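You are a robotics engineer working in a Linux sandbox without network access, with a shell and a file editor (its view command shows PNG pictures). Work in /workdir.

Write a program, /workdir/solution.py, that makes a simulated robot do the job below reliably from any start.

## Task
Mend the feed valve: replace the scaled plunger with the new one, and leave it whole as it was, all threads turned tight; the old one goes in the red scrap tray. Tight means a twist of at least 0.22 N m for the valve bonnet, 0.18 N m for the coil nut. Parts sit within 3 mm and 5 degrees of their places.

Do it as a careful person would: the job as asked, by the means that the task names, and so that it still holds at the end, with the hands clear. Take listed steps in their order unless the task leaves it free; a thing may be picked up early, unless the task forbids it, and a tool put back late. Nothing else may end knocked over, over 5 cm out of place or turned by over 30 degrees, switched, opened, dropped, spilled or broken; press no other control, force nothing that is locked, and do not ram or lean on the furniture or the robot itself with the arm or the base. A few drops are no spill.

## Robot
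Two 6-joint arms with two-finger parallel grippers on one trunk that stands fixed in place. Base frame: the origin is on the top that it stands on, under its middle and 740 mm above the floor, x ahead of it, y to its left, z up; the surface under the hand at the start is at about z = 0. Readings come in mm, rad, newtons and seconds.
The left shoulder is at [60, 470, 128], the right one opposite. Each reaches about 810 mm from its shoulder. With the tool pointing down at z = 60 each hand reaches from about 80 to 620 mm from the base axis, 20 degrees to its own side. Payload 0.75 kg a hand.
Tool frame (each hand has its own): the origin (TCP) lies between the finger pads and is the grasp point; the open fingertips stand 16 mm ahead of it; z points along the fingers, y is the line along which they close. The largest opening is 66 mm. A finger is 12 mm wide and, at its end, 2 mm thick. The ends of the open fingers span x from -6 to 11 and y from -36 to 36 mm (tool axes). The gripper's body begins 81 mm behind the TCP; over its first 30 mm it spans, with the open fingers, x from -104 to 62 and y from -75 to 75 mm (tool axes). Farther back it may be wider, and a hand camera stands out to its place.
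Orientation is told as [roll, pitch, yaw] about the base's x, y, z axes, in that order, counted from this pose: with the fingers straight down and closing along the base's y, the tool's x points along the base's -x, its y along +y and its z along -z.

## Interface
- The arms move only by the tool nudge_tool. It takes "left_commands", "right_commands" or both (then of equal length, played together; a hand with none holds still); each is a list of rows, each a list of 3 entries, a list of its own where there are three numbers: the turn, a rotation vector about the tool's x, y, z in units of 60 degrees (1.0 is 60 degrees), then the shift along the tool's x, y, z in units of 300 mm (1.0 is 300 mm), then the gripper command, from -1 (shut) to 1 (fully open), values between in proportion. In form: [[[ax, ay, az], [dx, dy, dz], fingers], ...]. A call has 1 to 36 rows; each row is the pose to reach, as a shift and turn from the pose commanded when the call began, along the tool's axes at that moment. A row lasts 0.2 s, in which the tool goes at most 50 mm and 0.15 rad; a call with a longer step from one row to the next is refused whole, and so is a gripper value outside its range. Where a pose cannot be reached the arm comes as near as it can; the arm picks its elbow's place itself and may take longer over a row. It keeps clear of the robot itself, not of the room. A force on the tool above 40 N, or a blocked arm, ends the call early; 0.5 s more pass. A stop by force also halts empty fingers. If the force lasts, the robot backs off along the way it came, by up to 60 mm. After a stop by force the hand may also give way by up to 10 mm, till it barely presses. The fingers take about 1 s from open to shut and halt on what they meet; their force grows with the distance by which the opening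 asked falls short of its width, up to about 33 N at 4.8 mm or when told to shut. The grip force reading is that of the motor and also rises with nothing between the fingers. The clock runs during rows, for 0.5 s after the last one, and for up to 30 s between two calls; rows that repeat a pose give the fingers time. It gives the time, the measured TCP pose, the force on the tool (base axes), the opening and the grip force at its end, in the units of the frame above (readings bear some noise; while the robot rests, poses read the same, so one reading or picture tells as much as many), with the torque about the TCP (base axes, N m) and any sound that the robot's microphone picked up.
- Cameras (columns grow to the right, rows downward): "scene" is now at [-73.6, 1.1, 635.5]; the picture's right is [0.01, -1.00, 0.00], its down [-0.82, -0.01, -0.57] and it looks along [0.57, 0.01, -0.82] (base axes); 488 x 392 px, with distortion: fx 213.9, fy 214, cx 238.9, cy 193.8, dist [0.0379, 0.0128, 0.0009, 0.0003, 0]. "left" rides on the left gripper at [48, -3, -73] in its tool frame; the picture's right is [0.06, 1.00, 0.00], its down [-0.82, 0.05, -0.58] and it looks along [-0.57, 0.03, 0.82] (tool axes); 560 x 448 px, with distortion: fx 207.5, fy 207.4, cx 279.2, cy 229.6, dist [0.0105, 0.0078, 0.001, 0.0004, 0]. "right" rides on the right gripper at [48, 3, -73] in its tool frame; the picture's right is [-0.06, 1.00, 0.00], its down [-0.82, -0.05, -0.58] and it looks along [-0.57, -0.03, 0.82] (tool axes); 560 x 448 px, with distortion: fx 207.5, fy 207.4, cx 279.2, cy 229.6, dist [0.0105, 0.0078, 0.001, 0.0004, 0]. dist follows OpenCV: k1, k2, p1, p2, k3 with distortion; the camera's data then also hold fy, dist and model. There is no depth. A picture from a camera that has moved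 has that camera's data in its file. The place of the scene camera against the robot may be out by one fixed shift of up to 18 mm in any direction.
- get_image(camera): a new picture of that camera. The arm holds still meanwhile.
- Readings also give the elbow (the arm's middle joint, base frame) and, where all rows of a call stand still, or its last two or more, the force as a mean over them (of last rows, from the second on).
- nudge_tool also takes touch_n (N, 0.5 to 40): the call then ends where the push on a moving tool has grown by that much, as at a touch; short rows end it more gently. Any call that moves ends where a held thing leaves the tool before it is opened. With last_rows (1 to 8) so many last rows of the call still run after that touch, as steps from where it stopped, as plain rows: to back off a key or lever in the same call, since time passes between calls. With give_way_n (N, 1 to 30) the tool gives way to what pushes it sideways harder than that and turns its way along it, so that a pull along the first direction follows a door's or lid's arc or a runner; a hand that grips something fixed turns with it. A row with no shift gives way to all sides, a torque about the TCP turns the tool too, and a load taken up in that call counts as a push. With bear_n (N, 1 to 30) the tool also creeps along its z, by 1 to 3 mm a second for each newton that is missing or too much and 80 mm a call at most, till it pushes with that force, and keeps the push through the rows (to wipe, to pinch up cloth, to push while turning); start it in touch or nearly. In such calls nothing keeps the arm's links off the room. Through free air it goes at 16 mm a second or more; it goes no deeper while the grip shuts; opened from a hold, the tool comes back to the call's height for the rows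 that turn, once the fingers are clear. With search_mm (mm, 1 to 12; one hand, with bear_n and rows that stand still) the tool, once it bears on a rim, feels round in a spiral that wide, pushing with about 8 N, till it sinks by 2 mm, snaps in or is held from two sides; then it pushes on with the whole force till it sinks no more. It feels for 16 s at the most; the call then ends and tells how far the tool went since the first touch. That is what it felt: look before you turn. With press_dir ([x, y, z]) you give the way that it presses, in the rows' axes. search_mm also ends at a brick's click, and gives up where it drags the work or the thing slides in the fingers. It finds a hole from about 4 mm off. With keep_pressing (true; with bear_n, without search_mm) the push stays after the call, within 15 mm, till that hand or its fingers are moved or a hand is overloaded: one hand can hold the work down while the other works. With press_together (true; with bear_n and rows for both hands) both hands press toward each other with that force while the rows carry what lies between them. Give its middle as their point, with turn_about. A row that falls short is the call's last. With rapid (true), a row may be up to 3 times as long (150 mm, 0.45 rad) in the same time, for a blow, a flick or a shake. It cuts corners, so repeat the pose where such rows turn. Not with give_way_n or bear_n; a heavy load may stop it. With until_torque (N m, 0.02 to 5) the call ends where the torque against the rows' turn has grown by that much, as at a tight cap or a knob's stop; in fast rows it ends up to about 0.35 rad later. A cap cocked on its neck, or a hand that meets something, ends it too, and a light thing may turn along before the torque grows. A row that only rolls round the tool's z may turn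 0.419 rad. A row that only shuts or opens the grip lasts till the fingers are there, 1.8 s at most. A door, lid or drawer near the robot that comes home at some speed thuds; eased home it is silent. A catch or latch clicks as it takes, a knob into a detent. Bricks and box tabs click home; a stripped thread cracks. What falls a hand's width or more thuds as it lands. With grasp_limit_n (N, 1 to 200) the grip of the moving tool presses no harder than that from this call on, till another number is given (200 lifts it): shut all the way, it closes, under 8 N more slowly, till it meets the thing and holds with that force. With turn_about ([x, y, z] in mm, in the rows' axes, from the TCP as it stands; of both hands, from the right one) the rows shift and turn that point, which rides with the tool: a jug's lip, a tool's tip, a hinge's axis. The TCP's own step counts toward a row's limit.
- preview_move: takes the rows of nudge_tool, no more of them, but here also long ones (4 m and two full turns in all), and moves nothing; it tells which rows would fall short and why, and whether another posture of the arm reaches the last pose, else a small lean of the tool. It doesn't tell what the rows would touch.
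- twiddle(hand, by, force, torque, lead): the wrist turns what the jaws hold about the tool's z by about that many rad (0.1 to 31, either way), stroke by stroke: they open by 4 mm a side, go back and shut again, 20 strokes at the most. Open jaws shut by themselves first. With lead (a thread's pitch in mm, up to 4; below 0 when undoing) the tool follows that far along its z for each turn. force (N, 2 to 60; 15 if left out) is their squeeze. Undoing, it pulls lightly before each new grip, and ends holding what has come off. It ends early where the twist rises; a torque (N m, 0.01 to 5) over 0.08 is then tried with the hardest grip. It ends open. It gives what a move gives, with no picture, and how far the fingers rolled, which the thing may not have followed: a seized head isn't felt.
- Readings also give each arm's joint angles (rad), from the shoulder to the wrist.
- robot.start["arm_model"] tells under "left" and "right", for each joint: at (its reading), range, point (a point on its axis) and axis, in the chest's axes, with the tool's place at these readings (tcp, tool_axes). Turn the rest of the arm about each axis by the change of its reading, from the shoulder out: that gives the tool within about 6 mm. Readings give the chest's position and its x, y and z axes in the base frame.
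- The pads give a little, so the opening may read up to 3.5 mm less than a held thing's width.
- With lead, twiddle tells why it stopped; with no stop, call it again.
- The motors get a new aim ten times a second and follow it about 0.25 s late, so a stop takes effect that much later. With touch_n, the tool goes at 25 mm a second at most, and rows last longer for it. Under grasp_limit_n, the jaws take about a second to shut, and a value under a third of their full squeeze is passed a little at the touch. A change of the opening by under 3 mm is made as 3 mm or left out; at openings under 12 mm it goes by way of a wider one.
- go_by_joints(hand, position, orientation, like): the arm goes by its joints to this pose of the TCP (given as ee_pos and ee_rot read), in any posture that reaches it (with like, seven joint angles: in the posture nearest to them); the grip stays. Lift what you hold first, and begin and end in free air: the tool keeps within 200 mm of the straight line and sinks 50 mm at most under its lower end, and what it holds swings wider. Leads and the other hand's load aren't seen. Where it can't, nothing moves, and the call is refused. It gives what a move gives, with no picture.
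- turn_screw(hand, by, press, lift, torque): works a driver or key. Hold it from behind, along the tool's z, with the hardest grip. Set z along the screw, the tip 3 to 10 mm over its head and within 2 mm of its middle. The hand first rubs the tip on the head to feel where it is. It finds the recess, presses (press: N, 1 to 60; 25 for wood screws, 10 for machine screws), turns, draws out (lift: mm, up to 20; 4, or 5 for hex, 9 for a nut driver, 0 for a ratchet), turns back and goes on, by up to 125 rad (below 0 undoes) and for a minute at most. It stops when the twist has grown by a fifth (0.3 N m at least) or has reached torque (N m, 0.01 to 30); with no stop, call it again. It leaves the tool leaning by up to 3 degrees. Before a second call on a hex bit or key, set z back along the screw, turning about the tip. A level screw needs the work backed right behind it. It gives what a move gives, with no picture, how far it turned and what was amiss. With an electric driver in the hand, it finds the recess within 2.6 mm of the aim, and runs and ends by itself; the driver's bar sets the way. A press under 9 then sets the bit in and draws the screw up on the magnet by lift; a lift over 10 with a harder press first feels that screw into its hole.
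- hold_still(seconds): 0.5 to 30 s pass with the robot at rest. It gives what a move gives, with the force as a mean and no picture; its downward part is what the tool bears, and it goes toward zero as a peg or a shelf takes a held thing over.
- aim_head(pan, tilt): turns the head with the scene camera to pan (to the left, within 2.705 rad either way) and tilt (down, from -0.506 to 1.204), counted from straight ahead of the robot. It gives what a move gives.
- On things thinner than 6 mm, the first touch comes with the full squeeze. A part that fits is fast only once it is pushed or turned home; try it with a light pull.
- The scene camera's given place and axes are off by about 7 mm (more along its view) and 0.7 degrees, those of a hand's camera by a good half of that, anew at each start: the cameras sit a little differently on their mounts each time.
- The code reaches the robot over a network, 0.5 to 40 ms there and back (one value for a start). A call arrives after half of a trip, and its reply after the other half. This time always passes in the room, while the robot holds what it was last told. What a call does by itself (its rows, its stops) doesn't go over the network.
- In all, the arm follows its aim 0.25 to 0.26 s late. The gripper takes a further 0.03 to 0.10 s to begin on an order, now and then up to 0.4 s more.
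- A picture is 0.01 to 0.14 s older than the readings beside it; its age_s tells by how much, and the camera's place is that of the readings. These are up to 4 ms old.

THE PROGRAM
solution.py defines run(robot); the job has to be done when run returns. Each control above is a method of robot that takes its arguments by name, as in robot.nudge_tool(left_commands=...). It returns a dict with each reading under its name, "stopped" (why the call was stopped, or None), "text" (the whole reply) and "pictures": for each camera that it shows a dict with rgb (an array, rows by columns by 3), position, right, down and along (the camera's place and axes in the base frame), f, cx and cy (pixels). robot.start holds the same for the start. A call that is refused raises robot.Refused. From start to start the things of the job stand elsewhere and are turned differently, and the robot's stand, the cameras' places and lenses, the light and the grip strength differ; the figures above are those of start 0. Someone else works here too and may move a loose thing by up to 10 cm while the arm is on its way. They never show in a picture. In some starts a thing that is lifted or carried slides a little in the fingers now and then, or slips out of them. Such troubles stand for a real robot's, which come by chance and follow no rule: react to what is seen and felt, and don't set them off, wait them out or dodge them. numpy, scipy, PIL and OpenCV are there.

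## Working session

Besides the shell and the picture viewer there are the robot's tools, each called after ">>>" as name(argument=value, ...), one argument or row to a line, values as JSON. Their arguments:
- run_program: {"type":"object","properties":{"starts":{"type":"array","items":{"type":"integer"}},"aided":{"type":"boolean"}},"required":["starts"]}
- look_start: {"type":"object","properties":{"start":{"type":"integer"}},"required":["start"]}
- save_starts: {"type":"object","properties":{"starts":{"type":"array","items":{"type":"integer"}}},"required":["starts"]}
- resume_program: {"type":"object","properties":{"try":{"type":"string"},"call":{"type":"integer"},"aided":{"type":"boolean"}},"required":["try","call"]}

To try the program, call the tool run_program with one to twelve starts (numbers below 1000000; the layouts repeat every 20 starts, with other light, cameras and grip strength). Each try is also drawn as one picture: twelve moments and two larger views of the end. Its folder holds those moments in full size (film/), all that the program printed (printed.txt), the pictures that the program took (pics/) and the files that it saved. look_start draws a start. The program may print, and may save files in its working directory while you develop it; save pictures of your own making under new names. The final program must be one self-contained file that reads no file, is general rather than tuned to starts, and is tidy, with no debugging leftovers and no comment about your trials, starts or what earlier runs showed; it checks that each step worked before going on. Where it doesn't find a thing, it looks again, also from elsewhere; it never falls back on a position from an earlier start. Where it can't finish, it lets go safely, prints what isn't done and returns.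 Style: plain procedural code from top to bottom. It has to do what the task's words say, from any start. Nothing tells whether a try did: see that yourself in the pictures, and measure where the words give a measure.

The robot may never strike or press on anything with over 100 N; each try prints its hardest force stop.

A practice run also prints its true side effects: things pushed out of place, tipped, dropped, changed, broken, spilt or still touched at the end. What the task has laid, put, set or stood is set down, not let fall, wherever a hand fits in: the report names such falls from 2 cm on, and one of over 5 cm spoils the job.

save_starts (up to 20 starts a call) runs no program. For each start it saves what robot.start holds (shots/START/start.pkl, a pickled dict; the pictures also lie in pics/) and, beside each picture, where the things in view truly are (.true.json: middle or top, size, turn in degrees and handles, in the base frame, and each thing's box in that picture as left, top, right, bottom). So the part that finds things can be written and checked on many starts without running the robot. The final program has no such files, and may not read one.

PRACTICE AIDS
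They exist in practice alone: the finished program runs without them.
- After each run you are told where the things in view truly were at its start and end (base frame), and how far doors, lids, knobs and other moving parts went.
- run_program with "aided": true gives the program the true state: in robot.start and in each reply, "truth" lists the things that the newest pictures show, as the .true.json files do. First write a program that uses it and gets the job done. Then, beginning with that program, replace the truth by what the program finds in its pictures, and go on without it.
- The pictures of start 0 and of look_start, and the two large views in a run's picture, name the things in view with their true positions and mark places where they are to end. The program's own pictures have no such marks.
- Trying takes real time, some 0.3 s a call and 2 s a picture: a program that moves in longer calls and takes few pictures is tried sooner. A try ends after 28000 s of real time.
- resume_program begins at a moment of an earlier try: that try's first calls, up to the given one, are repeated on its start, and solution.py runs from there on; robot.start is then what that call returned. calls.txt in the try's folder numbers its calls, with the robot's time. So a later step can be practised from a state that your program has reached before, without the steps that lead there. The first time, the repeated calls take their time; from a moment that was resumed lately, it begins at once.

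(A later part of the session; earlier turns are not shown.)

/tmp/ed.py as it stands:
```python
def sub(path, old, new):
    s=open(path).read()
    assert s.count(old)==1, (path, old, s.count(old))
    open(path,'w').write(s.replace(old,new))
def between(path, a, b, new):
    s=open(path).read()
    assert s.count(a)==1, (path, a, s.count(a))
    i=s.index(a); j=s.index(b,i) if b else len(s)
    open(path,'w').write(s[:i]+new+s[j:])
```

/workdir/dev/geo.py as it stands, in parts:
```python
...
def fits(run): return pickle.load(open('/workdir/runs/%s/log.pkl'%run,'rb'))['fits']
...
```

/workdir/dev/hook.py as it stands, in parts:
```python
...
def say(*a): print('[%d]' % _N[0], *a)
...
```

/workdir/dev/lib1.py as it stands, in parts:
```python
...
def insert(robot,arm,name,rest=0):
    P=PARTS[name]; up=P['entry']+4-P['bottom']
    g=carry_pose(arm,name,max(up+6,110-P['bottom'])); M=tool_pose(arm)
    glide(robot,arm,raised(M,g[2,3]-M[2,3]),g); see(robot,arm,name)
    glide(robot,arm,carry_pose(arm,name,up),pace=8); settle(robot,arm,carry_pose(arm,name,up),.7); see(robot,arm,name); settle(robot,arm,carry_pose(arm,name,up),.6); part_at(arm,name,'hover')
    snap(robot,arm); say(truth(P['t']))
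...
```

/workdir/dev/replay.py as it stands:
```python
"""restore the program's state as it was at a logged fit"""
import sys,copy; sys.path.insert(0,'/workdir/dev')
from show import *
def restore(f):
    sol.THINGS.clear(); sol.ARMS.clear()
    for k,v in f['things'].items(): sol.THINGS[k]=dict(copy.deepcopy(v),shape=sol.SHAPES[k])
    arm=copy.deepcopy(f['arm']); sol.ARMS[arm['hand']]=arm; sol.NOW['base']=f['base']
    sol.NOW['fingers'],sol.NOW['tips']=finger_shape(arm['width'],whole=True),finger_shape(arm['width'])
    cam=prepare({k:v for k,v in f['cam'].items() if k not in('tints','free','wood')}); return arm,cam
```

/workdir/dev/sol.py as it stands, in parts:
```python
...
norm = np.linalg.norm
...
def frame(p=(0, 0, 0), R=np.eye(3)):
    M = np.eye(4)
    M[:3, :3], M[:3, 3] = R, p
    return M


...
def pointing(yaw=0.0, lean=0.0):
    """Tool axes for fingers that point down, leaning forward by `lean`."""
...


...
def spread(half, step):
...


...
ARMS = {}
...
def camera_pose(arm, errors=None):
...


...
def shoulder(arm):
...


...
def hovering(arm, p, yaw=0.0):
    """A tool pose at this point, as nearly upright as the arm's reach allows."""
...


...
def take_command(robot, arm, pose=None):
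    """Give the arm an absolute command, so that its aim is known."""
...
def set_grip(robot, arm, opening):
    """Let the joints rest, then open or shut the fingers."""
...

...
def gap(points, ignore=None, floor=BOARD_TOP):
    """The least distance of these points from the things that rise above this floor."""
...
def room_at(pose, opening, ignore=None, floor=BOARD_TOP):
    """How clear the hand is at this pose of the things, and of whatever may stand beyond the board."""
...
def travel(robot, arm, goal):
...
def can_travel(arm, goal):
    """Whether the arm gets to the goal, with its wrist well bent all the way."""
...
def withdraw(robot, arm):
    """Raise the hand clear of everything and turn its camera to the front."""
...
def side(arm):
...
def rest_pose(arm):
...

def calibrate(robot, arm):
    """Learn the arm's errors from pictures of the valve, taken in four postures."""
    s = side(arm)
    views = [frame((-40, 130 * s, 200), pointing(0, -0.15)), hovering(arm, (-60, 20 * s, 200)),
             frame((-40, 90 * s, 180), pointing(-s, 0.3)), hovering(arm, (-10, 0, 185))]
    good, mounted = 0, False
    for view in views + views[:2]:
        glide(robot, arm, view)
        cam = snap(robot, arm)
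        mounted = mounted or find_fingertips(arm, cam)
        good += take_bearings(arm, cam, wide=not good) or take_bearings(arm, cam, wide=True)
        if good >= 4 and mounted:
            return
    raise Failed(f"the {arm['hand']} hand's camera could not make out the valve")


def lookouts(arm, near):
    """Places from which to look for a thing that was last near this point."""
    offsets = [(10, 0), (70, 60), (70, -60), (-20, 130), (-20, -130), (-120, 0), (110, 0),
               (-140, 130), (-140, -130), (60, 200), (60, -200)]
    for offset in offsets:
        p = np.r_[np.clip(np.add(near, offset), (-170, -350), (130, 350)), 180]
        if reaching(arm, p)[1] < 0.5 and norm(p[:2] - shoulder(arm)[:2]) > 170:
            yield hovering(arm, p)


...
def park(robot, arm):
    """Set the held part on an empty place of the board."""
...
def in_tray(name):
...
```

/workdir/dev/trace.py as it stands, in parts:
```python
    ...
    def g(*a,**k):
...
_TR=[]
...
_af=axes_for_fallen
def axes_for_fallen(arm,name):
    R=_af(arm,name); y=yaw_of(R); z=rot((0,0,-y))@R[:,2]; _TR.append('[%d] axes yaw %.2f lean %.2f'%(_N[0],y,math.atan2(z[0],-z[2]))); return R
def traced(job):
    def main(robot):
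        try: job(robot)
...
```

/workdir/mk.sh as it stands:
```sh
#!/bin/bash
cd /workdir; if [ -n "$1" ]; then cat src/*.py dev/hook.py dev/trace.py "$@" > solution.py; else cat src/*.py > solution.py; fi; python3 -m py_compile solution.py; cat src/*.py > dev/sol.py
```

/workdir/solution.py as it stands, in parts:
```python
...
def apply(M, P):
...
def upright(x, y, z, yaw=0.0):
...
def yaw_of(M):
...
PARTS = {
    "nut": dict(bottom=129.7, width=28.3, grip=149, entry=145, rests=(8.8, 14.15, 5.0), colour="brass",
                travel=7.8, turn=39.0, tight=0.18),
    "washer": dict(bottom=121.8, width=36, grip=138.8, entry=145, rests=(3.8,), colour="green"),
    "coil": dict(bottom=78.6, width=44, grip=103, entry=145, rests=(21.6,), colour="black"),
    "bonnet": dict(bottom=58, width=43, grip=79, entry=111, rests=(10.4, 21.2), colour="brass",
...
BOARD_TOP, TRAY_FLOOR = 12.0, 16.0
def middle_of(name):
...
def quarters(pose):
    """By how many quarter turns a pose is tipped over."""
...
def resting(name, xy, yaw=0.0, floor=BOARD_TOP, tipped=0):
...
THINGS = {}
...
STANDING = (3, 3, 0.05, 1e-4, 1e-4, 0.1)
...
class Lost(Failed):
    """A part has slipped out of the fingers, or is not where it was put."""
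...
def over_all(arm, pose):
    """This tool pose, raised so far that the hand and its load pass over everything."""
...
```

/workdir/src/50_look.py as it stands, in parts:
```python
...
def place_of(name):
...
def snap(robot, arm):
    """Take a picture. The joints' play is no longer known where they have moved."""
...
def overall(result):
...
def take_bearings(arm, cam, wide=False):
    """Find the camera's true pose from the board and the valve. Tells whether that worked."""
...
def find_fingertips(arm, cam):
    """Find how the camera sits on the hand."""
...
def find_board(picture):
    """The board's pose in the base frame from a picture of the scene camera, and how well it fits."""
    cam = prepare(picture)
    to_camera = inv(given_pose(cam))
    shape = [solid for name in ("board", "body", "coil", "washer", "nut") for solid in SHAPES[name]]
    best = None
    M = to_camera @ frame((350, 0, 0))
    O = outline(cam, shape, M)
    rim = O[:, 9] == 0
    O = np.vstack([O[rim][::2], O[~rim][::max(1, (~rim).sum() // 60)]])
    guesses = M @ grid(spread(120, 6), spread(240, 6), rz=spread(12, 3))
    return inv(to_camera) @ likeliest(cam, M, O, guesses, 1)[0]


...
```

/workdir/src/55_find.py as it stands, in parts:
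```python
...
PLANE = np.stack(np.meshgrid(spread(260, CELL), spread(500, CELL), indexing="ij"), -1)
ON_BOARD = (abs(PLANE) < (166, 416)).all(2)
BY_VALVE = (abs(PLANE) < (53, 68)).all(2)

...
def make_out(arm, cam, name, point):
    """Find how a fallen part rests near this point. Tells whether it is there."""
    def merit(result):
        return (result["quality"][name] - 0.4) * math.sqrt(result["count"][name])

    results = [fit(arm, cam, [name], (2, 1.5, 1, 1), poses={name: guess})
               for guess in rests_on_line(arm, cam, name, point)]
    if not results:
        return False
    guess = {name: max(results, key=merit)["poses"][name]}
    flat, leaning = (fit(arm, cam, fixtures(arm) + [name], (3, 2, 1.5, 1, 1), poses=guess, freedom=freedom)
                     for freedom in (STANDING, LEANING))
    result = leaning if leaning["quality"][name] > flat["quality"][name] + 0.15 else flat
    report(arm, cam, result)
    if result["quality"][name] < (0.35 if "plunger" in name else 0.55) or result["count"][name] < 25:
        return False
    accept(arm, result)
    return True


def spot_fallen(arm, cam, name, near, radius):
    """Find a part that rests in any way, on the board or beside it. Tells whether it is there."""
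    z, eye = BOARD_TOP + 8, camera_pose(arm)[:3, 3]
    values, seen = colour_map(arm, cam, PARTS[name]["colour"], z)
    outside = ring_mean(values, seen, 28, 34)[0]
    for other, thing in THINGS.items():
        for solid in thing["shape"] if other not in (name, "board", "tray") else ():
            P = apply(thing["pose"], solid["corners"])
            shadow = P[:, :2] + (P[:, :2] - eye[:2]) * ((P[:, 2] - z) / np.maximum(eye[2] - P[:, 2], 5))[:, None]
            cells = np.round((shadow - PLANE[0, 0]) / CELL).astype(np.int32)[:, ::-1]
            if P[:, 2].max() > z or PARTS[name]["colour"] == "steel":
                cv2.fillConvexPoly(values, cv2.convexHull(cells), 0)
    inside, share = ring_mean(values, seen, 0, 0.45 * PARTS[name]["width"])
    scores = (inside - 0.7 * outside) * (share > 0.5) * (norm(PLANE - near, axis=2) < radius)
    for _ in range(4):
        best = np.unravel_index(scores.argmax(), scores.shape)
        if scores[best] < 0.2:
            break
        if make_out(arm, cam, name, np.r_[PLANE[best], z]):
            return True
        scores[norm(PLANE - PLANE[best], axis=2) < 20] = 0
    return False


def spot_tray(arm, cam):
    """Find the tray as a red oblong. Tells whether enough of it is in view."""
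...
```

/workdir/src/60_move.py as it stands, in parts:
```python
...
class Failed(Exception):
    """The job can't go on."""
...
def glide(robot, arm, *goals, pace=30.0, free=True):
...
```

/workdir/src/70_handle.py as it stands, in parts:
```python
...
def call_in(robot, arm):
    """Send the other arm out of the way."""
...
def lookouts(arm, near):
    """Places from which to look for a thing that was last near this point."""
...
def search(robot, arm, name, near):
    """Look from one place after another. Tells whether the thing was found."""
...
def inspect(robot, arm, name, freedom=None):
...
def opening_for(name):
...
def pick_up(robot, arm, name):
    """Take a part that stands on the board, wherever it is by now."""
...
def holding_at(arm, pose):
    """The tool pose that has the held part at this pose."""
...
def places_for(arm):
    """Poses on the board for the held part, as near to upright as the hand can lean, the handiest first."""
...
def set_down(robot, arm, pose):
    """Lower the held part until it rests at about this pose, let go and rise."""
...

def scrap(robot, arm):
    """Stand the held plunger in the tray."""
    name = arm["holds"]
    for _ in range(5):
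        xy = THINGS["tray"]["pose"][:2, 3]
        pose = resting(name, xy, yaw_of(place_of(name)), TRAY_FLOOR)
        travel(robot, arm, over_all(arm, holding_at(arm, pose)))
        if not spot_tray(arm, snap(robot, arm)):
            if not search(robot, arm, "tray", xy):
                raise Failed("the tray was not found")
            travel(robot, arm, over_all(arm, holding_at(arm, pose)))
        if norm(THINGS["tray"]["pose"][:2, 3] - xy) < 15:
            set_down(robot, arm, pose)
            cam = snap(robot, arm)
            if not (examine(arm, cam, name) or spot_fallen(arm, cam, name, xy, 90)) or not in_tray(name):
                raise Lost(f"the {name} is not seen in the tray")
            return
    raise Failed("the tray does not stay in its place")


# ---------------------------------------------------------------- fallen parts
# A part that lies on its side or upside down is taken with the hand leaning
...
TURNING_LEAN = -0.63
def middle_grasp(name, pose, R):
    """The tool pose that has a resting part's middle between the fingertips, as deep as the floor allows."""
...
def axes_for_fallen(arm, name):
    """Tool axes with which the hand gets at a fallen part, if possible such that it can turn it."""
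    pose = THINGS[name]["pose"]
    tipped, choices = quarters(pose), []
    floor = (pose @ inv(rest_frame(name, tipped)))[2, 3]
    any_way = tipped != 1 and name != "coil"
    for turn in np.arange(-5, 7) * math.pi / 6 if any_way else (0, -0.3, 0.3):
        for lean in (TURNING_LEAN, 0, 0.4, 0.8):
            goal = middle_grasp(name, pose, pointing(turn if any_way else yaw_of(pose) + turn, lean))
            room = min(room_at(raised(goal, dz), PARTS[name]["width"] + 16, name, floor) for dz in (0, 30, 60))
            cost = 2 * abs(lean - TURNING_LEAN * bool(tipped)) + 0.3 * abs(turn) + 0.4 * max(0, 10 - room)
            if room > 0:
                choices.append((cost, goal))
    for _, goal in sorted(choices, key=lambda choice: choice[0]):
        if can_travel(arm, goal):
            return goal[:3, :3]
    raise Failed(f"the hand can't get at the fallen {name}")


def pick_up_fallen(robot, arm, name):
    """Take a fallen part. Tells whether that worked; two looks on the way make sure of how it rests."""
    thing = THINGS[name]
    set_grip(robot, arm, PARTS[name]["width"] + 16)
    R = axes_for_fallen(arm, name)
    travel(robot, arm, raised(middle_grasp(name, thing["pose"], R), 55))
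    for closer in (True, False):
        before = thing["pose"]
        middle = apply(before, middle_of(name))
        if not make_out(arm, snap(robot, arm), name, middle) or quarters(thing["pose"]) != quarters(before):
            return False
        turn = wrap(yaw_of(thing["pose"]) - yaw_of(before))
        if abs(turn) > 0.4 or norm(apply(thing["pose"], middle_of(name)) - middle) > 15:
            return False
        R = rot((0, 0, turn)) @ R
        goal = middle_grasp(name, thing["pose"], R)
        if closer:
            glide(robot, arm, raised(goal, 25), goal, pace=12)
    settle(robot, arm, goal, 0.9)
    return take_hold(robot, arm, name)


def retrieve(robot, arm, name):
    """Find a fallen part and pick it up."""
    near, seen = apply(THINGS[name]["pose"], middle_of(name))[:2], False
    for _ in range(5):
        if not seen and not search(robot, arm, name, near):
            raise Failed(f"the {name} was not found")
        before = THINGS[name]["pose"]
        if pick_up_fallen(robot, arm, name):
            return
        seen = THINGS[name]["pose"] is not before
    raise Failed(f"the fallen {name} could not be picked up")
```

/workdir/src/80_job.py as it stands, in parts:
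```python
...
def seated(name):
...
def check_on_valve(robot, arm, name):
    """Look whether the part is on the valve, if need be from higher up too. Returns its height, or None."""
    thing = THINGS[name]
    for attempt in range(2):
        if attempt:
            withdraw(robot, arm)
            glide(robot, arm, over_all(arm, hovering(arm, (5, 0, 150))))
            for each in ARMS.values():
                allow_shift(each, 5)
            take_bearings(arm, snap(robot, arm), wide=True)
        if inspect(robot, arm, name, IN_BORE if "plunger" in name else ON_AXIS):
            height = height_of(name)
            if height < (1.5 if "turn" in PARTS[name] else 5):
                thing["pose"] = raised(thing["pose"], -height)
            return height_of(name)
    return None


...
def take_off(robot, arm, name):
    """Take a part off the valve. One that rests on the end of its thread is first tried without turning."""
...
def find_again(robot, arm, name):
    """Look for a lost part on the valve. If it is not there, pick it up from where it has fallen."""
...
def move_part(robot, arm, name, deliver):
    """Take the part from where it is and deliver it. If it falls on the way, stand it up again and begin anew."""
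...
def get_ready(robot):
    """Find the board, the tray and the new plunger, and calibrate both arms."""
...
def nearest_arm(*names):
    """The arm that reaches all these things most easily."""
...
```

```bash
cd /workdir && cat > /tmp/e2.py <<'E'
import sys; sys.path.insert(0,'/tmp')
from ed import *
between('src/60_move.py','def calibrate','def lookouts','''def calibrate(robot, arm):
    """Learn the arm's errors from pictures of the valve in five postures. The first only gives a rough start."""
    s = side(arm)
    views = [hovering(arm, (-45, 10 * s, 205)), frame((-40, 130 * s, 200), pointing(0, -0.15)),
             hovering(arm, (-60, 20 * s, 200)), frame((-40, 90 * s, 180), pointing(-s, 0.3)),
             hovering(arm, (-10, 0, 185))]
    good, mounted = 0, False
    for view in views * 2:
        glide(robot, arm, view)
        cam = snap(robot, arm)
        mounted = mounted or find_fingertips(arm, cam)
        doubt = arm["cover"]
        good += take_bearings(arm, cam, wide=True)
        if good == 1:
            arm["cover"] = doubt
        if good >= len(views) and mounted:
            return
    raise Failed(f"the {arm['hand']} hand's camera could not make out the valve")


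''')
sub('src/50_look.py','''    """The board's pose in the base frame from a picture of the scene camera, and how well it fits."""''','''    """The board's rough pose in the base frame, from a picture of the scene camera."""''')
sub('src/50_look.py','''    best = None
''','')
E
python3 /tmp/e2.py; ./mk.sh; cat > /tmp/t18.py <<'E'
import sys,time; sys.path.insert(0,'/workdir/dev')
from replay import *
F=fits('036_start18')
seen=set()
for f in F:
    if 'board' not in f['quality'] or f['n'] in seen: continue
    seen.add(f['n'])
    arm,cam=restore(f); g=sol.camera_pose(arm); Q=[]
    sol.report=lambda a,c,r: Q.append(sol.overall(r))
    ok=sol.take_bearings(arm,cam,wide=True)
    print(f['n'],f['hand'],ok,Q,(sol.camera_pose(arm)[:3,3]-g[:3,3]).round(0),arm['errors'][:2].round(0))
E
python3 /tmp/t18.py
```

```text
4 right True [0.7939368008473597] [27. 16. -0.] [20. 21.]
6 right True [0.8516046346467117] [28. 15. -1.] [18. 20.]
8 right True [0.8333782945079603] [26. 14. -0.] [19. 20.]
10 right False [0.5500730091423699] [0. 0. 0.] [-0. -0.]
12 right True [0.7868023220098244] [28. 15. -0.] [21. 21.]
14 right True [0.851070113142822] [28. 15. -0.] [17. 21.]Traceback (most recent call last):
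  File "/tmp/e2.py", line 3, in <module>
    between('src/60_move.py','def calibrate','def lookouts','''def calibrate(robot, arm):
    ~~~~~~~^^^^^^^^^^^^^^^^^^^^^^^^^^^^^^^^^^^^^^^^^^^^^^^^^^^^^^^^^^^^^^^^^^^^^^^^^^^^^^
        """Learn the arm's errors from pictures of the valve in five postures. The first only gives a rough start."""
        ^^^^^^^^^^^^^^^^^^^^^^^^^^^^^^^^^^^^^^^^^^^^^^^^^^^^^^^^^^^^^^^^^^^^^^^^^^^^^^^^^^^^^^^^^^^^^^^^^^^^^^^^^^^^^
    ...<17 lines>...
    
    
    ''')
    ^^^^
  File "/tmp/ed.py", line 7, in between
    assert s.count(a)==1, (path, a, s.count(a))
           ^^^^^^^^^^^^^
AssertionError: ('src/60_move.py', 'def calibrate', 0)
```

```bash
cd /workdir && grep -n "def calibrate" src/*.py; sed -i "s#between('src/60_move.py'#between('src/70_handle.py'#" /tmp/e2.py; python3 /tmp/e2.py; ./mk.sh; grep -n "^def \|^# ---" src/60_move.py | tail -8; grep -n "^def \|^# ---" src/70_handle.py | head
```

```text
src/70_handle.py:18:def calibrate(robot, arm):
160:def hand_points(opening):
171:def gap(points, ignore=None, floor=BOARD_TOP):
183:def room_at(pose, opening, ignore=None, floor=BOARD_TOP):
190:def over_all(arm, pose):
200:def route(arm, goal):
212:def travel(robot, arm, goal):
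216:def can_travel(arm, goal):
224:def withdraw(robot, arm):
1:# ---------------------------------------------------------------- looking about
3:def side(arm):
7:def rest_pose(arm):
11:def call_in(robot, arm):
18:def calibrate(robot, arm):
38:def lookouts(arm, near):
48:def search(robot, arm, name, near):
63:def displacements(name):
75:def support(result, name):
79:def examine(arm, cam, name, freedom=None):
```

```bash
cd /workdir && ls runs | tr '\n' ' '; echo; grep -l -i "slipped\|left the tool\|leaves\|lost" runs/*/printed.txt | while read f; do echo "$f: $(grep -i -m2 'slipped\|left the\|lost' $f | tr '\n' '|' | cut -c1-220)"; done
```

```text
002_start1 003_start0 004_start0 005_start0 005_start4 005_start7 006_start0 007_start0 008_start0 009_start0 010_start0 011_start0 012_start0 013_start0 014_start0 015_start0 016_start0 017_start0 018_start0 019_start0 020_start0 021_start0 022_start0 022_start4 023_start4 024_start4 025_start18 025_start4 025_start7 025_start8 026_start1 026_start18 026_start2 026_start4 026_start7 026_start8 027_start10 027_start11 027_start18 027_start3 027_start4 027_start5 027_start6 027_start9 028_start11 028_start12 028_start13 028_start14 028_start5 028_start6 029_start5 030_start11 030_start12 030_start13 030_start14 030_start15 030_start16 030_start17 030_start19 030_start6 031_start17 032_start5 033_start6 034_start16 034_start17 034_start18 034_start19 034_start20 034_start21 034_start22 034_start23 034_start5 034_start9 035_start5 036_start18 036_start4 036_start5 
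runs/022_start4/printed.txt:   [40] STOPPED stopped in row 10 (left hand): the held thing left the tool; the commanded pose is now the measured one|
runs/024_start4/printed.txt: 3 [369.7  47.9 150.3] q6 -1.07 [-2.  4. -1.] -0.03 0.0 stopped in row 2 (left hand): the held thing left the tool; the commanded pose is now the measured one [([354.0, 29.0, 137.0], -153.0, 0)]|
runs/027_start9/printed.txt:   [92] STOPPED stopped in row 6 (right hand): the held thing left the tool; the commanded pose is now the measured one|
runs/029_start5/printed.txt:   [92] STOPPED stopped in row 6 (right hand): the held thing left the tool; the commanded pose is now the measured one|  [107] STOPPED stopped in row 5 (right hand): the held thing left the tool; the commanded pose is no
runs/030_start11/printed.txt:   [416] STOPPED stopped in row 25 (right hand): the held thing left the tool; the commanded pose is now the measured one|  [439] STOPPED stopped in row 23 (right hand): the held thing left the tool; the commanded pose is
runs/030_start13/printed.txt:   [489] STOPPED stopped in row 33 (right hand): the held thing left the tool; the commanded pose is now the measured one|
runs/030_start14/printed.txt:   [299] STOPPED stopped in row 1 (right hand): the held thing left the tool; the commanded pose is now the measured one|  [437] STOPPED stopped in row 2 (right hand): the held thing left the tool; the commanded pose is n
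runs/030_start15/printed.txt:   [302] STOPPED stopped in row 2 (right hand): the held thing left the tool; the commanded pose is now the measured one|  [453] STOPPED stopped in row 19 (right hand): the held thing left the tool; the commanded pose is 
runs/030_start17/printed.txt:   [273] STOPPED stopped in row 24 (right hand): the held thing left the tool; the commanded pose is now the measured one|
runs/030_start19/printed.txt:   [97] STOPPED stopped in row 8 (right hand): the held thing left the tool; the commanded pose is now the measured one|  [453] STOPPED stopped in row 31 (right hand): the held thing left the tool; the commanded pose is n
runs/034_start16/printed.txt:   [447] STOPPED stopped in row 31 (right hand): the held thing left the tool; the commanded pose is now the measured one|
runs/034_start18/printed.txt:   [83] STOPPED stopped in row 5 (left hand): the held thing left the tool; the commanded pose is now the measured one|
runs/035_start5/printed.txt:   [186] STOPPED stopped in row 6 (right hand): the held thing left the tool; the commanded pose is now the measured one|FAILED the nut has slipped out ['job', 'drop', 'travel', 'glide', 'follow', 'command', '<genexpr>', 
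```

```bash
cd /workdir && for r in 027_start9 029_start5 030_start19 034_start18 034_start16 030_start11; do echo "== $r"; cat runs/$r/printed.txt | cut -c1-170 | head -12; done; echo; grep -n "^\[4[345][0-9]\]" runs/034_start16/trace.txt | cut -c1-200
```

```text
== 027_start9
  [92] STOPPED stopped in row 6 (right hand): the held thing left the tool; the commanded pose is now the measured one
  [92] heard: thud
the nut is not where it should be; looking for it
bonnet: twist 0.54 N m, 0.0 mm above its place
nut: twist 0.38 N m, 0.0 mm above its place
== 029_start5
  [92] STOPPED stopped in row 6 (right hand): the held thing left the tool; the commanded pose is now the measured one
  [92] heard: thud
the nut is not where it should be; looking for it
  [107] STOPPED stopped in row 5 (right hand): the held thing left the tool; the commanded pose is now the measured one
the nut is not where it should be; looking for it
bonnet: twist 0.02 N m, 0.0 mm above its place
bonnet: twist 0.00 N m, 0.0 mm above its place
bonnet: twist 0.47 N m, 0.0 mm above its place
nut: twist 0.05 N m, 0.0 mm above its place
nut: twist 0.07 N m, 0.0 mm above its place
nut: twist 0.05 N m, 0.0 mm above its place
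FAILED the nut does not turn tight ['mend', 'move_part', 'install', 'screw_on']
== 030_start19
  [97] STOPPED stopped in row 8 (right hand): the held thing left the tool; the commanded pose is now the measured one
the nut is not where it should be; looking for it
bonnet: twist 0.47 N m, 0.0 mm above its place
  [453] STOPPED stopped in row 31 (right hand): the held thing left the tool; the commanded pose is now the measured one
  [474] STOPPED stopped in row 23 (right hand): the held thing left the tool; the commanded pose is now the measured one
nut: twist 0.41 N m, 0.0 mm above its place
== 034_start18
  [83] STOPPED stopped in row 5 (left hand): the held thing left the tool; the commanded pose is now the measured one
the nut is not where it should be; looking for it
  [201] STOPPED stopped in row 4 (left hand): the force on the tool passed its limit at 41 N (the readings are from after the stop); the commanded pose is now the measure
  [203] STOPPED stopped in row 4 (left hand): the force on the tool passed its limit at 40 N (the readings are from after the stop); the commanded pose is now the measure
  [219] STOPPED stopped in row 8 (left hand): the force on the tool passed its limit at 46 N (the readings are from after the stop); the commanded pose is now the measure
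  [222] STOPPED stopped in row 4 (left hand): the force on the tool passed its limit at 48 N (the readings are from after the stop); the commanded pose is now the measure
  [224] STOPPED stopped in row 3 (left hand): the force on the tool passed its limit at 44 N (the readings are from after the stop); the commanded pose is now the measure
  [226] STOPPED stopped in row 4 (left hand): the force on the tool passed its limit at 43 N (the readings are from after the stop); the commanded pose is now the measure
  [228] STOPPED stopped in row 4 (left hand): the force on the tool passed its limit at 43 N (the readings are from after the stop); the commanded pose is now the measure
  [230] STOPPED stopped in row 4 (left hand): the force on the tool passed its limit at 40 N (the readings are from after the stop); the commanded pose is now the measure
  [232] STOPPED stopped in row 4 (left hand): the force on the tool passed its limit at 40 N (the readings are from after the stop); the commanded pose is now the measure
  [234] STOPPED stopped in row 4 (left hand): the force on the tool passed its limit at 40 N (the readings are from after the stop); the commanded pose is now the measure
== 034_start16
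bonnet: twist 0.49 N m, 0.0 mm above its place
  [447] STOPPED stopped in row 31 (right hand): the held thing left the tool; the commanded pose is now the measured one
nut: twist 0.43 N m, 0.0 mm above its place
== 030_start11
bonnet: twist 0.63 N m, 0.0 mm above its place
  [416] STOPPED stopped in row 25 (right hand): the held thing left the tool; the commanded pose is now the measured one
  [439] STOPPED stopped in row 23 (right hand): the held thing left the tool; the commanded pose is now the measured one
nut: twist 0.46 N m, 0.0 mm above its place

209:[430] settle r = None [ 0.4  0.5 -1.2]
210:[434] settle r = None [ 0.4  0.5 -0.6]
211:[438] settle r = None [ 0.5 -0.2 -0.5]
212:[443] settle r = None [1.1 0.1 1.7]
213:[448] screw_down r nut = 0.11499999999999999 
214:[449] > withdraw r
215:[454] inspect r nut = True boa 0.72 bod 0.84 bon 0.95 coi 0.91 was 1.00 nut 0.89 at [ -0.   -0.2 130.1] tilt [-0. -0.]
216:[454] check_on_valve r nut = 0.0 
217:[455] settle r = None [-0.5 -0.5  1.1]
218:[457] inspect r nut = True boa 0.69 bod 0.83 bon 0.90 coi 0.93 was 1.00 nut 0.96 at [ -0.   -0.2 129.7] tilt [ 0. -0.]
219:[457] settle r = None [-0.8  0.  -0.3]
220:[458] settle r = None [-0.5 -0.6 -0.5]
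```

```bash
cd /workdir && cat > /tmp/e3.py <<'E'
import sys; sys.path.insert(0,'/tmp')
from ed import *
between('src/80_job.py','def nearest_arm',None,'''def nearest_arm(*names):
    """The arm that reaches all these things most easily."""
    return min(ARMS.values(), key=lambda arm: max(norm(shoulder(arm)[:2] - place_of(name)[:2, 3]) for name in names))


def stand_down(robot):
    """Set down whatever is held, and take the hands away from the work."""
    for arm in ARMS.values():
        try:
            take_command(robot, arm)
            if arm["holds"]:
                park(robot, arm)
            set_grip(robot, arm, min(66, arm["width"] + 14))
            withdraw(robot, arm)
        except (Failed, robot.Refused) as trouble:
            print(f"the {arm['hand']} hand could not be taken away: {trouble}")


STEPS = ([(f"take off the {name}", name, park, []) for name in ("nut", "washer", "coil", "bonnet")]
         + [("put the old plunger in the scrap tray", "old plunger", scrap, ["tray"]),
            ("put in the new plunger", "new plunger", install, ["new plunger"])]
         + [(f"refit the {name}", name, install, []) for name in ("bonnet", "coil", "washer", "nut")])


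def run(robot):
    undone = [step[0] for step in STEPS]
    try:
        get_ready(robot)
        for task, name, deliver, also_reached in STEPS:
            arm = nearest_arm("body", *also_reached)
            move_part(robot, arm, name, deliver)
            if deliver is not scrap or in_tray(name):
                undone.remove(task)
        travel(robot, arm, rest_pose(arm))
    except (Failed, robot.Refused) as trouble:
        print(f"Stopping: {trouble}")
        stand_down(robot)
    print("Not done: " + "; ".join(undone) if undone else "The valve is mended.")
''')
E
python3 /tmp/e3.py; sed -n '/^def find_again/,/^def get_ready/p' src/80_job.py | head -5
```

```text
def find_again(robot, arm, name):
    """Look for a lost part on the valve. If it is not there, pick it up from where it has fallen."""
    thing = THINGS[name]
    last, yaw = apply(thing["pose"], middle_of(name))[:2], yaw_of(thing["pose"])
    if norm(last) < 30:
```

```bash
cd /workdir && grep -h "make_out" runs/035_start5/trace.txt runs/036_start4/trace.txt runs/036_start5/trace.txt | cut -c1-150 | head -60; grep -h "DROP\|FAILED\|back;" runs/035_start5/printed.txt runs/036*/printed.txt | cut -c1-200
```

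```text
[116] make_out r nut = True boa 0.90 bod 0.86 coi 0.98 was 1.00 nut 0.89 k2 yaw -5 mid [ 113.5 -272.2   16.9] ax [-0.  0. -1.]
[119] make_out r nut = True boa 1.00 nut 0.82 k2 yaw -6 mid [ 113.3 -271.6   17. ] ax [ 0. -0. -1.]
[121] make_out r nut = True boa 1.00 nut 0.72 k2 yaw -6 mid [ 113.3 -271.8   17. ] ax [ 0. -0. -1.]
[134] make_out r nut = True boa 0.93 nut 0.72 k1 yaw -2 mid [ -61.5 -359.2   26.1] ax [ 1.   -0.04 -0.  ]
[137] make_out r nut = True boa 1.00 nut 0.81 k1 yaw 2 mid [ -61.1 -358.7   26.1] ax [ 1.    0.03 -0.  ]
[139] make_out r nut = True boa 1.00 nut 0.64 k1 yaw 2 mid [ -60.9 -358.4   26.1] ax [ 1.    0.04 -0.  ]
[161] make_out r nut = True boa 0.83 bod 0.84 bon 0.81 coi 0.95 was 0.98 nut 0.98 k0 yaw -1 mid [ -25.5 -115.2   20.7] ax [-0.  0.  1.]
[164] make_out r nut = True boa 0.88 bod 0.81 bon 0.83 coi 0.89 nut 0.97 k0 yaw -1 mid [ -25.8 -115.4   20.8] ax [-0. -0.  1.]
[166] make_out r nut = True boa 0.89 bod 0.85 nut 0.97 k0 yaw -0 mid [ -25.9 -115.9   20.8] ax [-0.  0.  1.]
[99] make_out l nut = False boa 0.68 bod 0.76 coi 1.00 nut 0.44 k0 yaw -11 mid [ -4.7 224.   20.8] ax [0. 0. 1.]
[99] make_out l nut = False boa 0.69 bod 0.75 coi 1.00 nut 0.41 k0 yaw -11 mid [ -4.7 224.   20.8] ax [0. 0. 1.]
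[99] make_out l nut = True boa 0.68 bod 0.74 coi 1.00 nut 0.58 k0 yaw -11 mid [254.  142.2   8.8] ax [ 0. -0.  1.]
[107] make_out r nut = False boa 0.89 nut 0.51 k0 yaw -6 mid [ -13.2 -191.8   20.8] ax [0. 0. 1.]
[107] make_out r nut = False boa 0.88 nut 0.32 k0 yaw -6 mid [ -13.2 -191.8   20.8] ax [0. 0. 1.]
[107] make_out r nut = False boa 0.89 nut 0.91 k0 yaw -6 mid [ -13.2 -191.8   20.8] ax [0. 0. 1.]
[107] make_out r nut = False boa 0.88 nut 0.33 k0 yaw -6 mid [ -13.2 -191.8   20.8] ax [0. 0. 1.]
[109] make_out r nut = False boa 0.82 bod 1.00 nut 0.90 k0 yaw -6 mid [ -13.2 -191.8   20.8] ax [0. 0. 1.]
[111] make_out r nut = False boa 0.93 bod 0.93 k0 yaw -6 mid [ -13.2 -191.8   20.8] ax [0. 0. 1.]
[119] make_out r nut = False boa 1.00 nut 0.75 k0 yaw -6 mid [ -13.2 -191.8   20.8] ax [0. 0. 1.]
[110] DROP tilt [ -14. -191.   85.]
[156]   back; [' k2 yaw -5 mid [ 113.5 -272.2   16.9]', ' k1 yaw -2 mid [ -61.5 -359.2   26.1]'] q 0.96
[157] DROP high [ -26. -115.   88.]
[185]   back; [' k0 yaw -1 mid [ -25.5 -115.2   20.7]'] q 0.98
FAILED the nut has slipped out ['job', 'drop', 'travel', 'glide', 'follow', 'command', '<genexpr>', 'send']
FAILED the right hand's camera could not make out the valve ['job', 'get_ready', 'calibrate']
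[95] DROP tilt [ -5. 224. 119.]
FAILED the hand can't get at the fallen nut ['job', 'move_part', 'find_again', 'retrieve', 'pick_up_fallen', 'axes_for_fallen', 'axes_for_fallen']
[95] DROP tilt [ -13. -192.   83.]
FAILED the nut was not found ['job', 'move_part', 'find_again', 'retrieve']
```

```bash
cd /workdir && cat > /tmp/e4.py <<'E'
import sys; sys.path.insert(0,'/tmp')
from ed import *
H='src/70_handle.py'
between(H,'def scrap','# ---------------------------------------------------------------- fallen parts','''def scrap(robot, arm):
    """Stand the held plunger in the tray."""
    name = arm["holds"]
    for _ in range(5):
        xy = THINGS["tray"]["pose"][:2, 3]
        pose = resting(name, xy, yaw_of(place_of(name)), TRAY_FLOOR)
        travel(robot, arm, over_all(arm, holding_at(arm, pose)))
        if not spot_tray(arm, snap(robot, arm)):
            if not search(robot, arm, "tray", xy):
                raise Failed("the tray was not found")
        elif norm(THINGS["tray"]["pose"][:2, 3] - xy) < 15:
            set_down(robot, arm, pose)
            if not inspect(robot, arm, name) or not in_tray(name):
                raise Lost(f"the {name} is not seen in the tray")
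            return
    raise Failed("the tray does not stay in its place")


''')
sub(H,'''    raise Failed(f"the hand can't get at the fallen {name}")
''','''    return None
''')
sub(H,'''"""Tool axes with which the hand gets at a fallen part, if possible such that it can turn it."""''','''"""Tool axes with which the hand gets at a fallen part, if possible such that it can turn it, or None."""''')
sub(H,'''    R = axes_for_fallen(arm, name)
    travel''','''    R = axes_for_fallen(arm, name)
    if R is None:
        return False
    travel''')
between(H,'def retrieve',None,'''def retrieve(robot, arm, name):
    """Find a fallen part and pick it up, unless it is scrap that lies in the tray. Tells whether that worked."""
    thing = THINGS[name]
    near, seen = apply(thing["pose"], middle_of(name))[:2], False
    for attempt in range(6):
        if not seen and not search(robot, arm, name, near, attempt):
            return False
        if name == "old plunger" and in_tray(name):
            thing["fallen"] = False
            return True
        before = thing["pose"]
        if pick_up_fallen(robot, arm, name):
            return True
        seen = thing["pose"] is not before
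    return False


''')
sub(H,'''def search(robot, arm, name, near):
    """Look from one place after another. Tells whether the thing was found."""
    for pose in lookouts(arm, near):
''','''def search(robot, arm, name, near, first=0):
    """Look from one place after another. Tells whether the thing was found."""
    poses = list(lookouts(arm, near))
    for pose in poses[first:] + poses[:first]:
''')
J='src/80_job.py'
between(J,'def find_again','def get_ready','''def find_again(robot, arm, name):
    """Look for a lost part on the valve, then where it may have fallen. Tells whether it was got back."""
    thing = THINGS[name]
    last, yaw = apply(thing["pose"], middle_of(name))[:2], yaw_of(thing["pose"])
    if norm(last) < 30:
        thing.update(pose=upright(0, 0, PARTS[name].get("travel", 0), yaw), freedom=seated(name))
    set_grip(robot, arm, opening_for(name))
    if norm(last) < 30:
        withdraw(robot, arm)
        if check_on_valve(robot, arm, name) is not None:
            thing["fallen"] = False
            return True
    thing.update(pose=resting(name, last, yaw), freedom=STANDING)
    return retrieve(robot, arm, name)


def move_part(robot, arm, name, deliver):
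    """Take the part from where it is and deliver it. If it falls on the way, stand it up again and begin anew.

    Tells whether it has arrived."""
    thing = THINGS[name]
    call_in(robot, arm)
    for _ in range(20):
        try:
            if arm["holds"] and thing["fallen"]:
                park(robot, arm)
                thing["fallen"] = quarters(thing["pose"]) > 0
            elif arm["holds"]:
                deliver(robot, arm)
                return True
            elif thing["fallen"]:
                if not find_again(robot, arm, name):
                    return False
            elif deliver is scrap and in_tray(name):
                return True
            elif thing["freedom"] == STANDING:
                pick_up(robot, arm, name)
            else:
                take_off(robot, arm, name)
        except Lost as trouble:
            print(f"{trouble}; looking for it")
            thing["fallen"] = True
        except (Stopped, robot.Refused) as trouble:
            print(f"{trouble}; backing off")
            take_command(robot, arm)
            withdraw(robot, arm)
    raise Failed(f"too much has gone wrong with the {name}")


''')
sub(J,'''            move_part(robot, arm, name, deliver)
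            if deliver is not scrap or in_tray(name):
                undone.remove(task)
''','''            if move_part(robot, arm, name, deliver):
                undone.remove(task)
            elif deliver is not scrap:
                raise Failed(f"the {name} is lost or out of reach")
''')
F='src/55_find.py'
sub(F,'''BY_VALVE = ''','''NEAR_BOARD = (abs(PLANE) < (225, 430)).all(2)
BY_VALVE = ''')
sub(F,'''(share > 0.5) * (norm(PLANE - near, axis=2) < radius)''','''(share > 0.5) * (norm(PLANE - near, axis=2) < radius) * NEAR_BOARD''')
sub(F,'''else 0.55) or result''','''else 0.6) or result''')
E
python3 /tmp/e4.py
cat > dev/full.py <<'E'
_run=run
run=traced(_run)
E
python3 - <<'E'
s=open('/workdir/dev/trace.py').read()
s=s.replace("    R=_af(arm,name); y=","    R=_af(arm,name)\n    if R is None: _TR.append('[%d] no axes'%_N[0]); return R\n    y=")
s+='''
_sd=stand_down
def stand_down(robot):
    say('FAILED at',[f.name for f in _tb.extract_tb(__import__('sys').exc_info()[2]) if f.name not in ('g','run','main')]); _sd(robot)
'''
open('/workdir/dev/trace.py','w').write(s)
E
./mk.sh dev/full.py; tail -25 solution.py | cut -c1-150
```

```text
    P=place_of(name); return 'at %s tilt %s'%(apply(P,(0,0,PARTS[name]['bottom'])).round(1),(P[:2,2]*57.3).round(1))+(' inhand %s'%apply(THINGS[name][
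for _f in ('calibrate','search','pick_up','park','set_down','take_off','unscrew','scrap','put_on','screw_on','install','find_again','withdraw','feel_i
_wrap('inspect',lambda a:_q(a)+' '+_p(a[2])); _wrap('spot',lambda a:_q(a)+' '+_p(a[2])); _wrap('take_bearings',_q); _wrap('find_fingertips',_q)
_wrap('make_out',lambda a:_q(a)+' k%d yaw %.0f mid %s'%(quarters(THINGS[a[2]]['pose']),57.3*yaw_of(THINGS[a[2]]['pose']),apply(THINGS[a[2]]['pose'],mi
_wrap('spot_tray',lambda a:str(THINGS['tray']['pose'][:2,3]) if 'tray' in THINGS else ''); _wrap('is_bare',lambda a:str(a[2]))
_wrap('lower_in',lambda a:_p(a[1]['holds'])); _wrap('take_hold',lambda a:str(a[1]['width'])); _wrap('screw_down',lambda a:''); _wrap('tighten',lambda 
def _miss(a):
    M=tool_pose(a[1]); return str((a[2][:3,3]-M[:3,3]).round(1))
_wrap('settle',_miss); _wrap('check_on_valve',lambda a:'')
_af=axes_for_fallen
def axes_for_fallen(arm,name):
    R=_af(arm,name)
    if R is None: _TR.append('[%d] no axes'%_N[0]); return R
    y=yaw_of(R); z=rot((0,0,-y))@R[:,2]; _TR.append('[%d] axes yaw %.2f lean %.2f'%(_N[0],y,math.atan2(z[0],-z[2]))); return R
def traced(job):
    def main(robot):
        try: job(robot)
        finally: open('trace.txt','w').write('\n'.join(_TR)+'\n')
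    return dev(main)

_sd=stand_down
def stand_down(robot):
    say('FAILED at',[f.name for f in _tb.extract_tb(__import__('sys').exc_info()[2]) if f.name not in ('g','run','main')]); _sd(robot)
_run=run
run=traced(_run)
```

>>> run_program(
  starts=[38],
)

```text
start 38: the program ran to its end; ended at 322 s after 182 calls; force stops 0; side effects: feed bonnet is still touched; picture: runs/037_start38/film.png
truly, at the start (base frame, mm): new plunger middle [326.0, -185.0, 38.0], turned -114.0 degrees; valve coil middle [360.0, 80.0, 101.0], turned -90.0 degrees; coil washer middle [355.0, 80.0, 126.0], turned -90.0 degrees; valve bonnet middle [355.0, 80.0, 102.0], turned -90.0 degrees; coil nut middle [355.0, 80.0, 137.0], turned -90.0 degrees; red scrap tray top [405.0, 290.0, 16.0], turned -180.0 degrees; feed valve body middle [355.0, 80.0, 43.0], turned -90.0 degrees; valve kit board middle [355.0, 80.0, 14.0], turned -90.0 degrees; red scrap tray middle [405.0, 290.0, 26.0], turned -90.0 degrees; valve leaflet middle [637.0, 295.0, 133.0], turned -90.0 degrees
truly, at the end (base frame, mm): new plunger middle [326.0, -185.0, 38.0], turned -114.0 degrees; valve coil middle [286.0, 350.0, 34.0], turned -90.0 degrees; coil washer middle [236.0, 275.0, 16.0], turned -88.0 degrees; valve bonnet middle [356.0, 80.0, 163.0], turned 16.0 degrees; coil nut middle [295.0, 215.0, 19.0], turned 133.0 degrees; scaled plunger middle [355.0, 80.0, 84.0], turned -89.0 degrees; red scrap tray top [405.0, 290.0, 16.0], turned -180.0 degrees; feed valve body middle [355.0, 80.0, 43.0], turned -89.0 degrees; valve kit board middle [355.0, 80.0, 14.0], turned -90.0 degrees; red scrap tray middle [405.0, 290.0, 26.0], turned -90.0 degrees; blue work t-shirt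 middle [358.0, -458.0, 48.0], its own corners (two of the hem, then the upper outer ends) [[349.0, -365.0, 9.0], [377.0, -469.0, 6.0], [228.0, -378.0, 16.0], [417.0, -389.0, 5.0]], the middle of its top edge [325.0, -567.0, 9.0], 12% lying open; white laundry tote middle [335.0, -466.0, 38.0], turned -180.0 degrees; valve leaflet middle [637.0, 295.0, 133.0], turned -90.0 degrees
Stopping: there is no room on the board for the bonnet
[178] FAILED at ['move_part', 'park']
the left hand could not be taken away: there is no room on the board for the bonnet
Not done: take off the bonnet; put the old plunger in the scrap tray; put in the new plunger; refit the bonnet; refit the coil; refit the washer; refit the nut
```

```bash
cd /workdir && tail -8 runs/037_start38/trace.txt | cut -c1-200; grep -h "is_bare" runs/027_start18/trace.txt runs/026_start18/trace.txt runs/037_start38/trace.txt 2>/dev/null; cat > /tmp/t.py <<'E'
import sys,time; sys.path.insert(0,'/workdir/dev')
from replay import *
F=fits('037_start38'); f=F[-1]; arm,cam=restore(f); name=arm['holds']; print(name, sol.shoulder(arm))
home=sol.shoulder(arm)[:2]
others=[t['pose'][:2,3] for o,t in sol.THINGS.items() if o in PARTS and t['freedom']==STANDING]; print(others)
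for x in spread(150,15)[::-1]:
    row=''
    for y in spread(390,15)[::-1]:
        xy=np.array((x,y))
        if abs(y)<125: c='.'
        elif any(norm(xy-o)<85 for o in others): c='o'
        elif not 240<norm(xy-home)<530: c='r'
        elif sol.gap(np.array([[*xy,18]]))<48: c='g'
        else:
            pose=resting(name,xy,0.0); t=sol.holding_at(arm,pose)
            c='m' if sol.room_at(t,opening_for(name))<=15 else 't' if not sol.can_travel(arm,t) else '#'
        row+=c
    print('%4d'%x,row)
E
python3 /tmp/t.py
```

```text
[171] inspect l bonnet = True boa 0.69 bod 0.82 bon 0.70 at [-0.2 -0.  64.2] tilt [-0. -0.]
[171] check_on_valve l bonnet = 6.210370638942038 
[173] settle l = None [ 0.1 -0.6 -0.1]
[175] inspect l+bonnet bonnet = True boa 0.69 bod 0.79 bon 0.72 at [-0.9  0.4 64.5] tilt [-0.  0.] inhand [4.2 0.1 0.4]
[175] take_hold l bonnet = True 41.4
[178] inspect l+bonnet bonnet = True boa 0.69 bod 0.78 bon 0.79 at [ -0.7   0.7 119.7] tilt [ 0.3 -0.6] inhand [4.3 0.2 0.4]
[179] > park l+bonnet
[181] > withdraw r
[90] is_bare l+nut = True [-60 135]
[108] is_bare l+washer = True [-105  210]
[126] is_bare l+coil = True [-60 285]
[174] is_bare l+bonnet = True [ 15 345]
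[89] is_bare l+nut = True [-60 135]
[108] is_bare l+washer = True [-60 225]
[126] is_bare l+coil = False [-60 315]
[128] is_bare l+coil = False [ 30 345]
[130] is_bare l+coil = False [ 90 345]
[132] is_bare l+coil = False [-30 375]
[93] is_bare l+nut = True [-60. 135.]
[112] is_bare l+washer = True [-120.  195.]
[130] is_bare l+coil = True [-75. 270.]
bonnet [-299.35  389.81  126.75]
[array([-74.04, 269.53]), array([-119.13,  194.47]), array([-59.69, 134.79]), array([ -28.83, -265.37])]
 150 mmmmmmmmmmmmmmmmmm.................rrrrrrrrrrrrrrrrrr
 135 mmmmmggggggggggggg.................rrrrrrrrrrrrrrrrrr
 120 mmmmmggggggggggggg.................rrrrrrrrrrrrrrrrrr
 105 mmmmmggggggggggggg.................rrrrrrrrrrrrrrrrrr
  90 mmmmmggggggggggggg.................rrrrrrrrrrrrrrrrrr
  75 mmmmmggggggggggggg.................rrrrrrrrrrrrrrrrrr
  60 mmmmmggggggggggggg.................rrrrrrrrrrrrrrrrrr
  45 mmmmmggggggggggggg.................rrrrrroooooorrrrrr
  30 mmmmmggggggggggggg.................rrrrroooooooorrrrr
  15 mmmmmggggggggggooo.................rrrroooooooooorrrr
   0 mmmmmgoooooggooooo.................rrrrooooooooooorrr
 -15 mmmmoooooooooooooo.................rrrrooooooooooorrr
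 -30 mmmmoooooooooooooo.................rrrrooooooooooorrr
 -45 mmmooooooooooooooo.................rrrrooooooooooorrr
 -60 rrmooooooooooooooo.................rrrroooooooooorrrr
 -75 rrrooooooooooooooo.................rrrroooooooooorrrr
 -90 rrrooooooooooooooo.................rrrrroooooooorrrrr
-105 rrrooooooooooooooo.................rrrrrrrooooorrrrrr
-120 rrrroooooooooooooo.................rrrrrrrrrrrrrrrrrr
-135 rrrrrooooooooooooo.................rrrrrrrrrrrrrrrrrr
-150 rrrrrroooooooooooo.................rrrrrrrrrrrrrrrrrr
```

```bash
cd /workdir && cat > /tmp/e5.py <<'E'
import sys; sys.path.insert(0,'/tmp')
from ed import *
H='src/70_handle.py'
between(H,'''    cells = [np.array((x, y))''','def set_down','''    cells = [np.array((x, y)) for x in spread(120, 15) for y in spread(360, 15) if abs(y) > 125]
    cells = sorted((xy for xy in cells if 240 < norm(xy - home) < 530), key=lambda xy: norm(xy) + norm(xy - home) / 2)
    for spacing, margin in ((85, 15), (75, 4), (60, 4)):
        for xy in cells:
            if any(norm(xy - other) < spacing for other in others) or gap(np.array([[*xy, 18]])) < spacing - 37:
                continue
            for yaw in yaws:
                pose = resting(name, xy, yaw, tipped=tipped)
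                tools = [holding_at(arm, pose)] + [middle_grasp(name, pose, pointing(yaw, TURNING_LEAN))] * bool(tipped)
                if all(room_at(tool, opening_for(name)) > margin and can_travel(arm, tool) for tool in tools):
                    yield pose


''')
E
python3 /tmp/e5.py; ./mk.sh; cat > /tmp/t.py <<'E'
import sys,time; sys.path.insert(0,'/workdir/dev')
from replay import *
F=fits('037_start38'); f=F[-1]; arm,cam=restore(f); name=arm['holds']
t=time.time()
for p in sol.places_for(arm): print(p[:2,3], round(sol.room_at(sol.holding_at(arm,p),63),1), round(time.time()-t,1))
E
python3 /tmp/t.py
```

```text
[-60. 345.] 4.9 0.4
[-15. 330.] 9.5 0.5
[-45. 345.] 4.9 0.6
[  0. 330.] 9.5 0.6
[-30. 345.] 4.9 0.7
[-15. 345.] 4.9 0.8
[ 15. 330.] 9.4 0.9
[  0. 345.] 4.9 1.0
[ 30. 330.] 9.4 1.1
[ 15. 345.] 4.9 1.2
[ 45. 330.] 9.4 1.2
[ 30. 345.] 4.9 1.3
[ 60. 330.] 9.4 1.4
[ 45. 345.] 4.9 1.5
[ 75. 330.] 9.4 1.6
[ 60. 345.] 4.9 1.7
[ 90. 330.] 9.4 1.8
[ 75. 345.] 4.9 1.9
[120. 315.] 9.4 2.0
[105. 330.] 9.4 2.0
[ 90. 345.] 4.9 2.1
[120. 330.] 9.4 2.2
[105. 345.] 4.9 2.3
[120. 345.] 4.9 2.4
[-45. 195.] 4.7 2.5
[-30. 195.] 8.6 2.5
[-30. 210.] 8.6 2.6
[-15. 300.] 6.0 2.7
[-30. 315.] 8.6 2.8
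[-15. 315.] 6.0 2.9
[-30. 330.] 8.7 3.0
[-60. 345.] 4.9 3.1
[-15. 330.] 9.5 3.2
[-45. 345.] 4.9 3.3
[  0. 330.] 9.5 3.4
[-30. 345.] 4.9 3.5
[-15. 345.] 4.9 3.6
[ 15. 330.] 9.4 3.7
[  0. 345.] 4.9 3.7
[ 30. 330.] 9.4 3.8
[ 15. 345.] 4.9 3.9
[ 45. 330.] 9.4 3.9
[ 30. 345.] 4.9 4.0
[ 60. 330.] 9.4 4.0
[ 45. 345.] 4.9 4.1
[ 75. 330.] 9.4 4.1
[ 60. 345.] 4.9 4.2
[120. 300.] 9.4 4.2
[ 90. 330.] 9.4 4.3
[ 75. 345.] 4.9 4.3
[120. 315.] 9.4 4.4
[105. 330.] 9.4 4.4
[ 90. 345.] 4.9 4.5
[120. 330.] 9.4 4.5
[105. 345.] 4.9 4.6
[120. 345.] 4.9 4.6
```

```bash
cd /workdir && sed -i 's/((85, 15), (75, 4), (60, 4))/((85, 15), (75, 8), (60, 4))/' src/70_handle.py && ./mk.sh dev/full.py && grep -n "take_bearings\|find_fingertips" runs/037_start38/trace.txt | cut -c1-120
```

```text
2:[4] find_fingertips r = True tip 0.99
3:[4] take_bearings r = True boa 0.85 bod 0.90 bon 0.88 coi 0.90 was 0.93 nut 0.94
4:[6] take_bearings r = True boa 0.86 bod 0.82 bon 1.00 coi 0.80 was 1.00
5:[8] take_bearings r = True boa 0.82 bod 0.91 bon 0.93 coi 0.88 was 0.93 nut 0.99
6:[10] take_bearings r = True boa 0.85 bod 0.83 bon 0.97 coi 0.95 was 1.00 nut 0.97
7:[12] take_bearings r = True boa 0.86 bod 0.92 bon 0.88 coi 0.94 was 0.90 nut 0.90
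9:[14] take_bearings r = True boa 0.87 bod 0.87 coi 1.00
12:[17] find_fingertips l = True tip 1.00
13:[17] take_bearings l = True boa 0.80 bod 0.89 bon 0.90 coi 0.92 was 1.00 nut 0.84
14:[19] take_bearings l = True boa 0.88 bod 0.79 bon 0.78 coi 0.92 was 1.00
15:[21] take_bearings l = True boa 0.83 bod 0.90 bon 0.90 coi 0.96 was 0.98 nut 0.93
16:[23] take_bearings l = True boa 0.87 bod 0.86 bon 0.76 coi 0.96 was 1.00 nut 0.87
17:[25] take_bearings l = True boa 0.82 bod 0.88 bon 0.95 coi 0.99 was 1.00 nut 0.90
19:[27] take_bearings l = True boa 0.90 bod 0.80 coi 0.88
```

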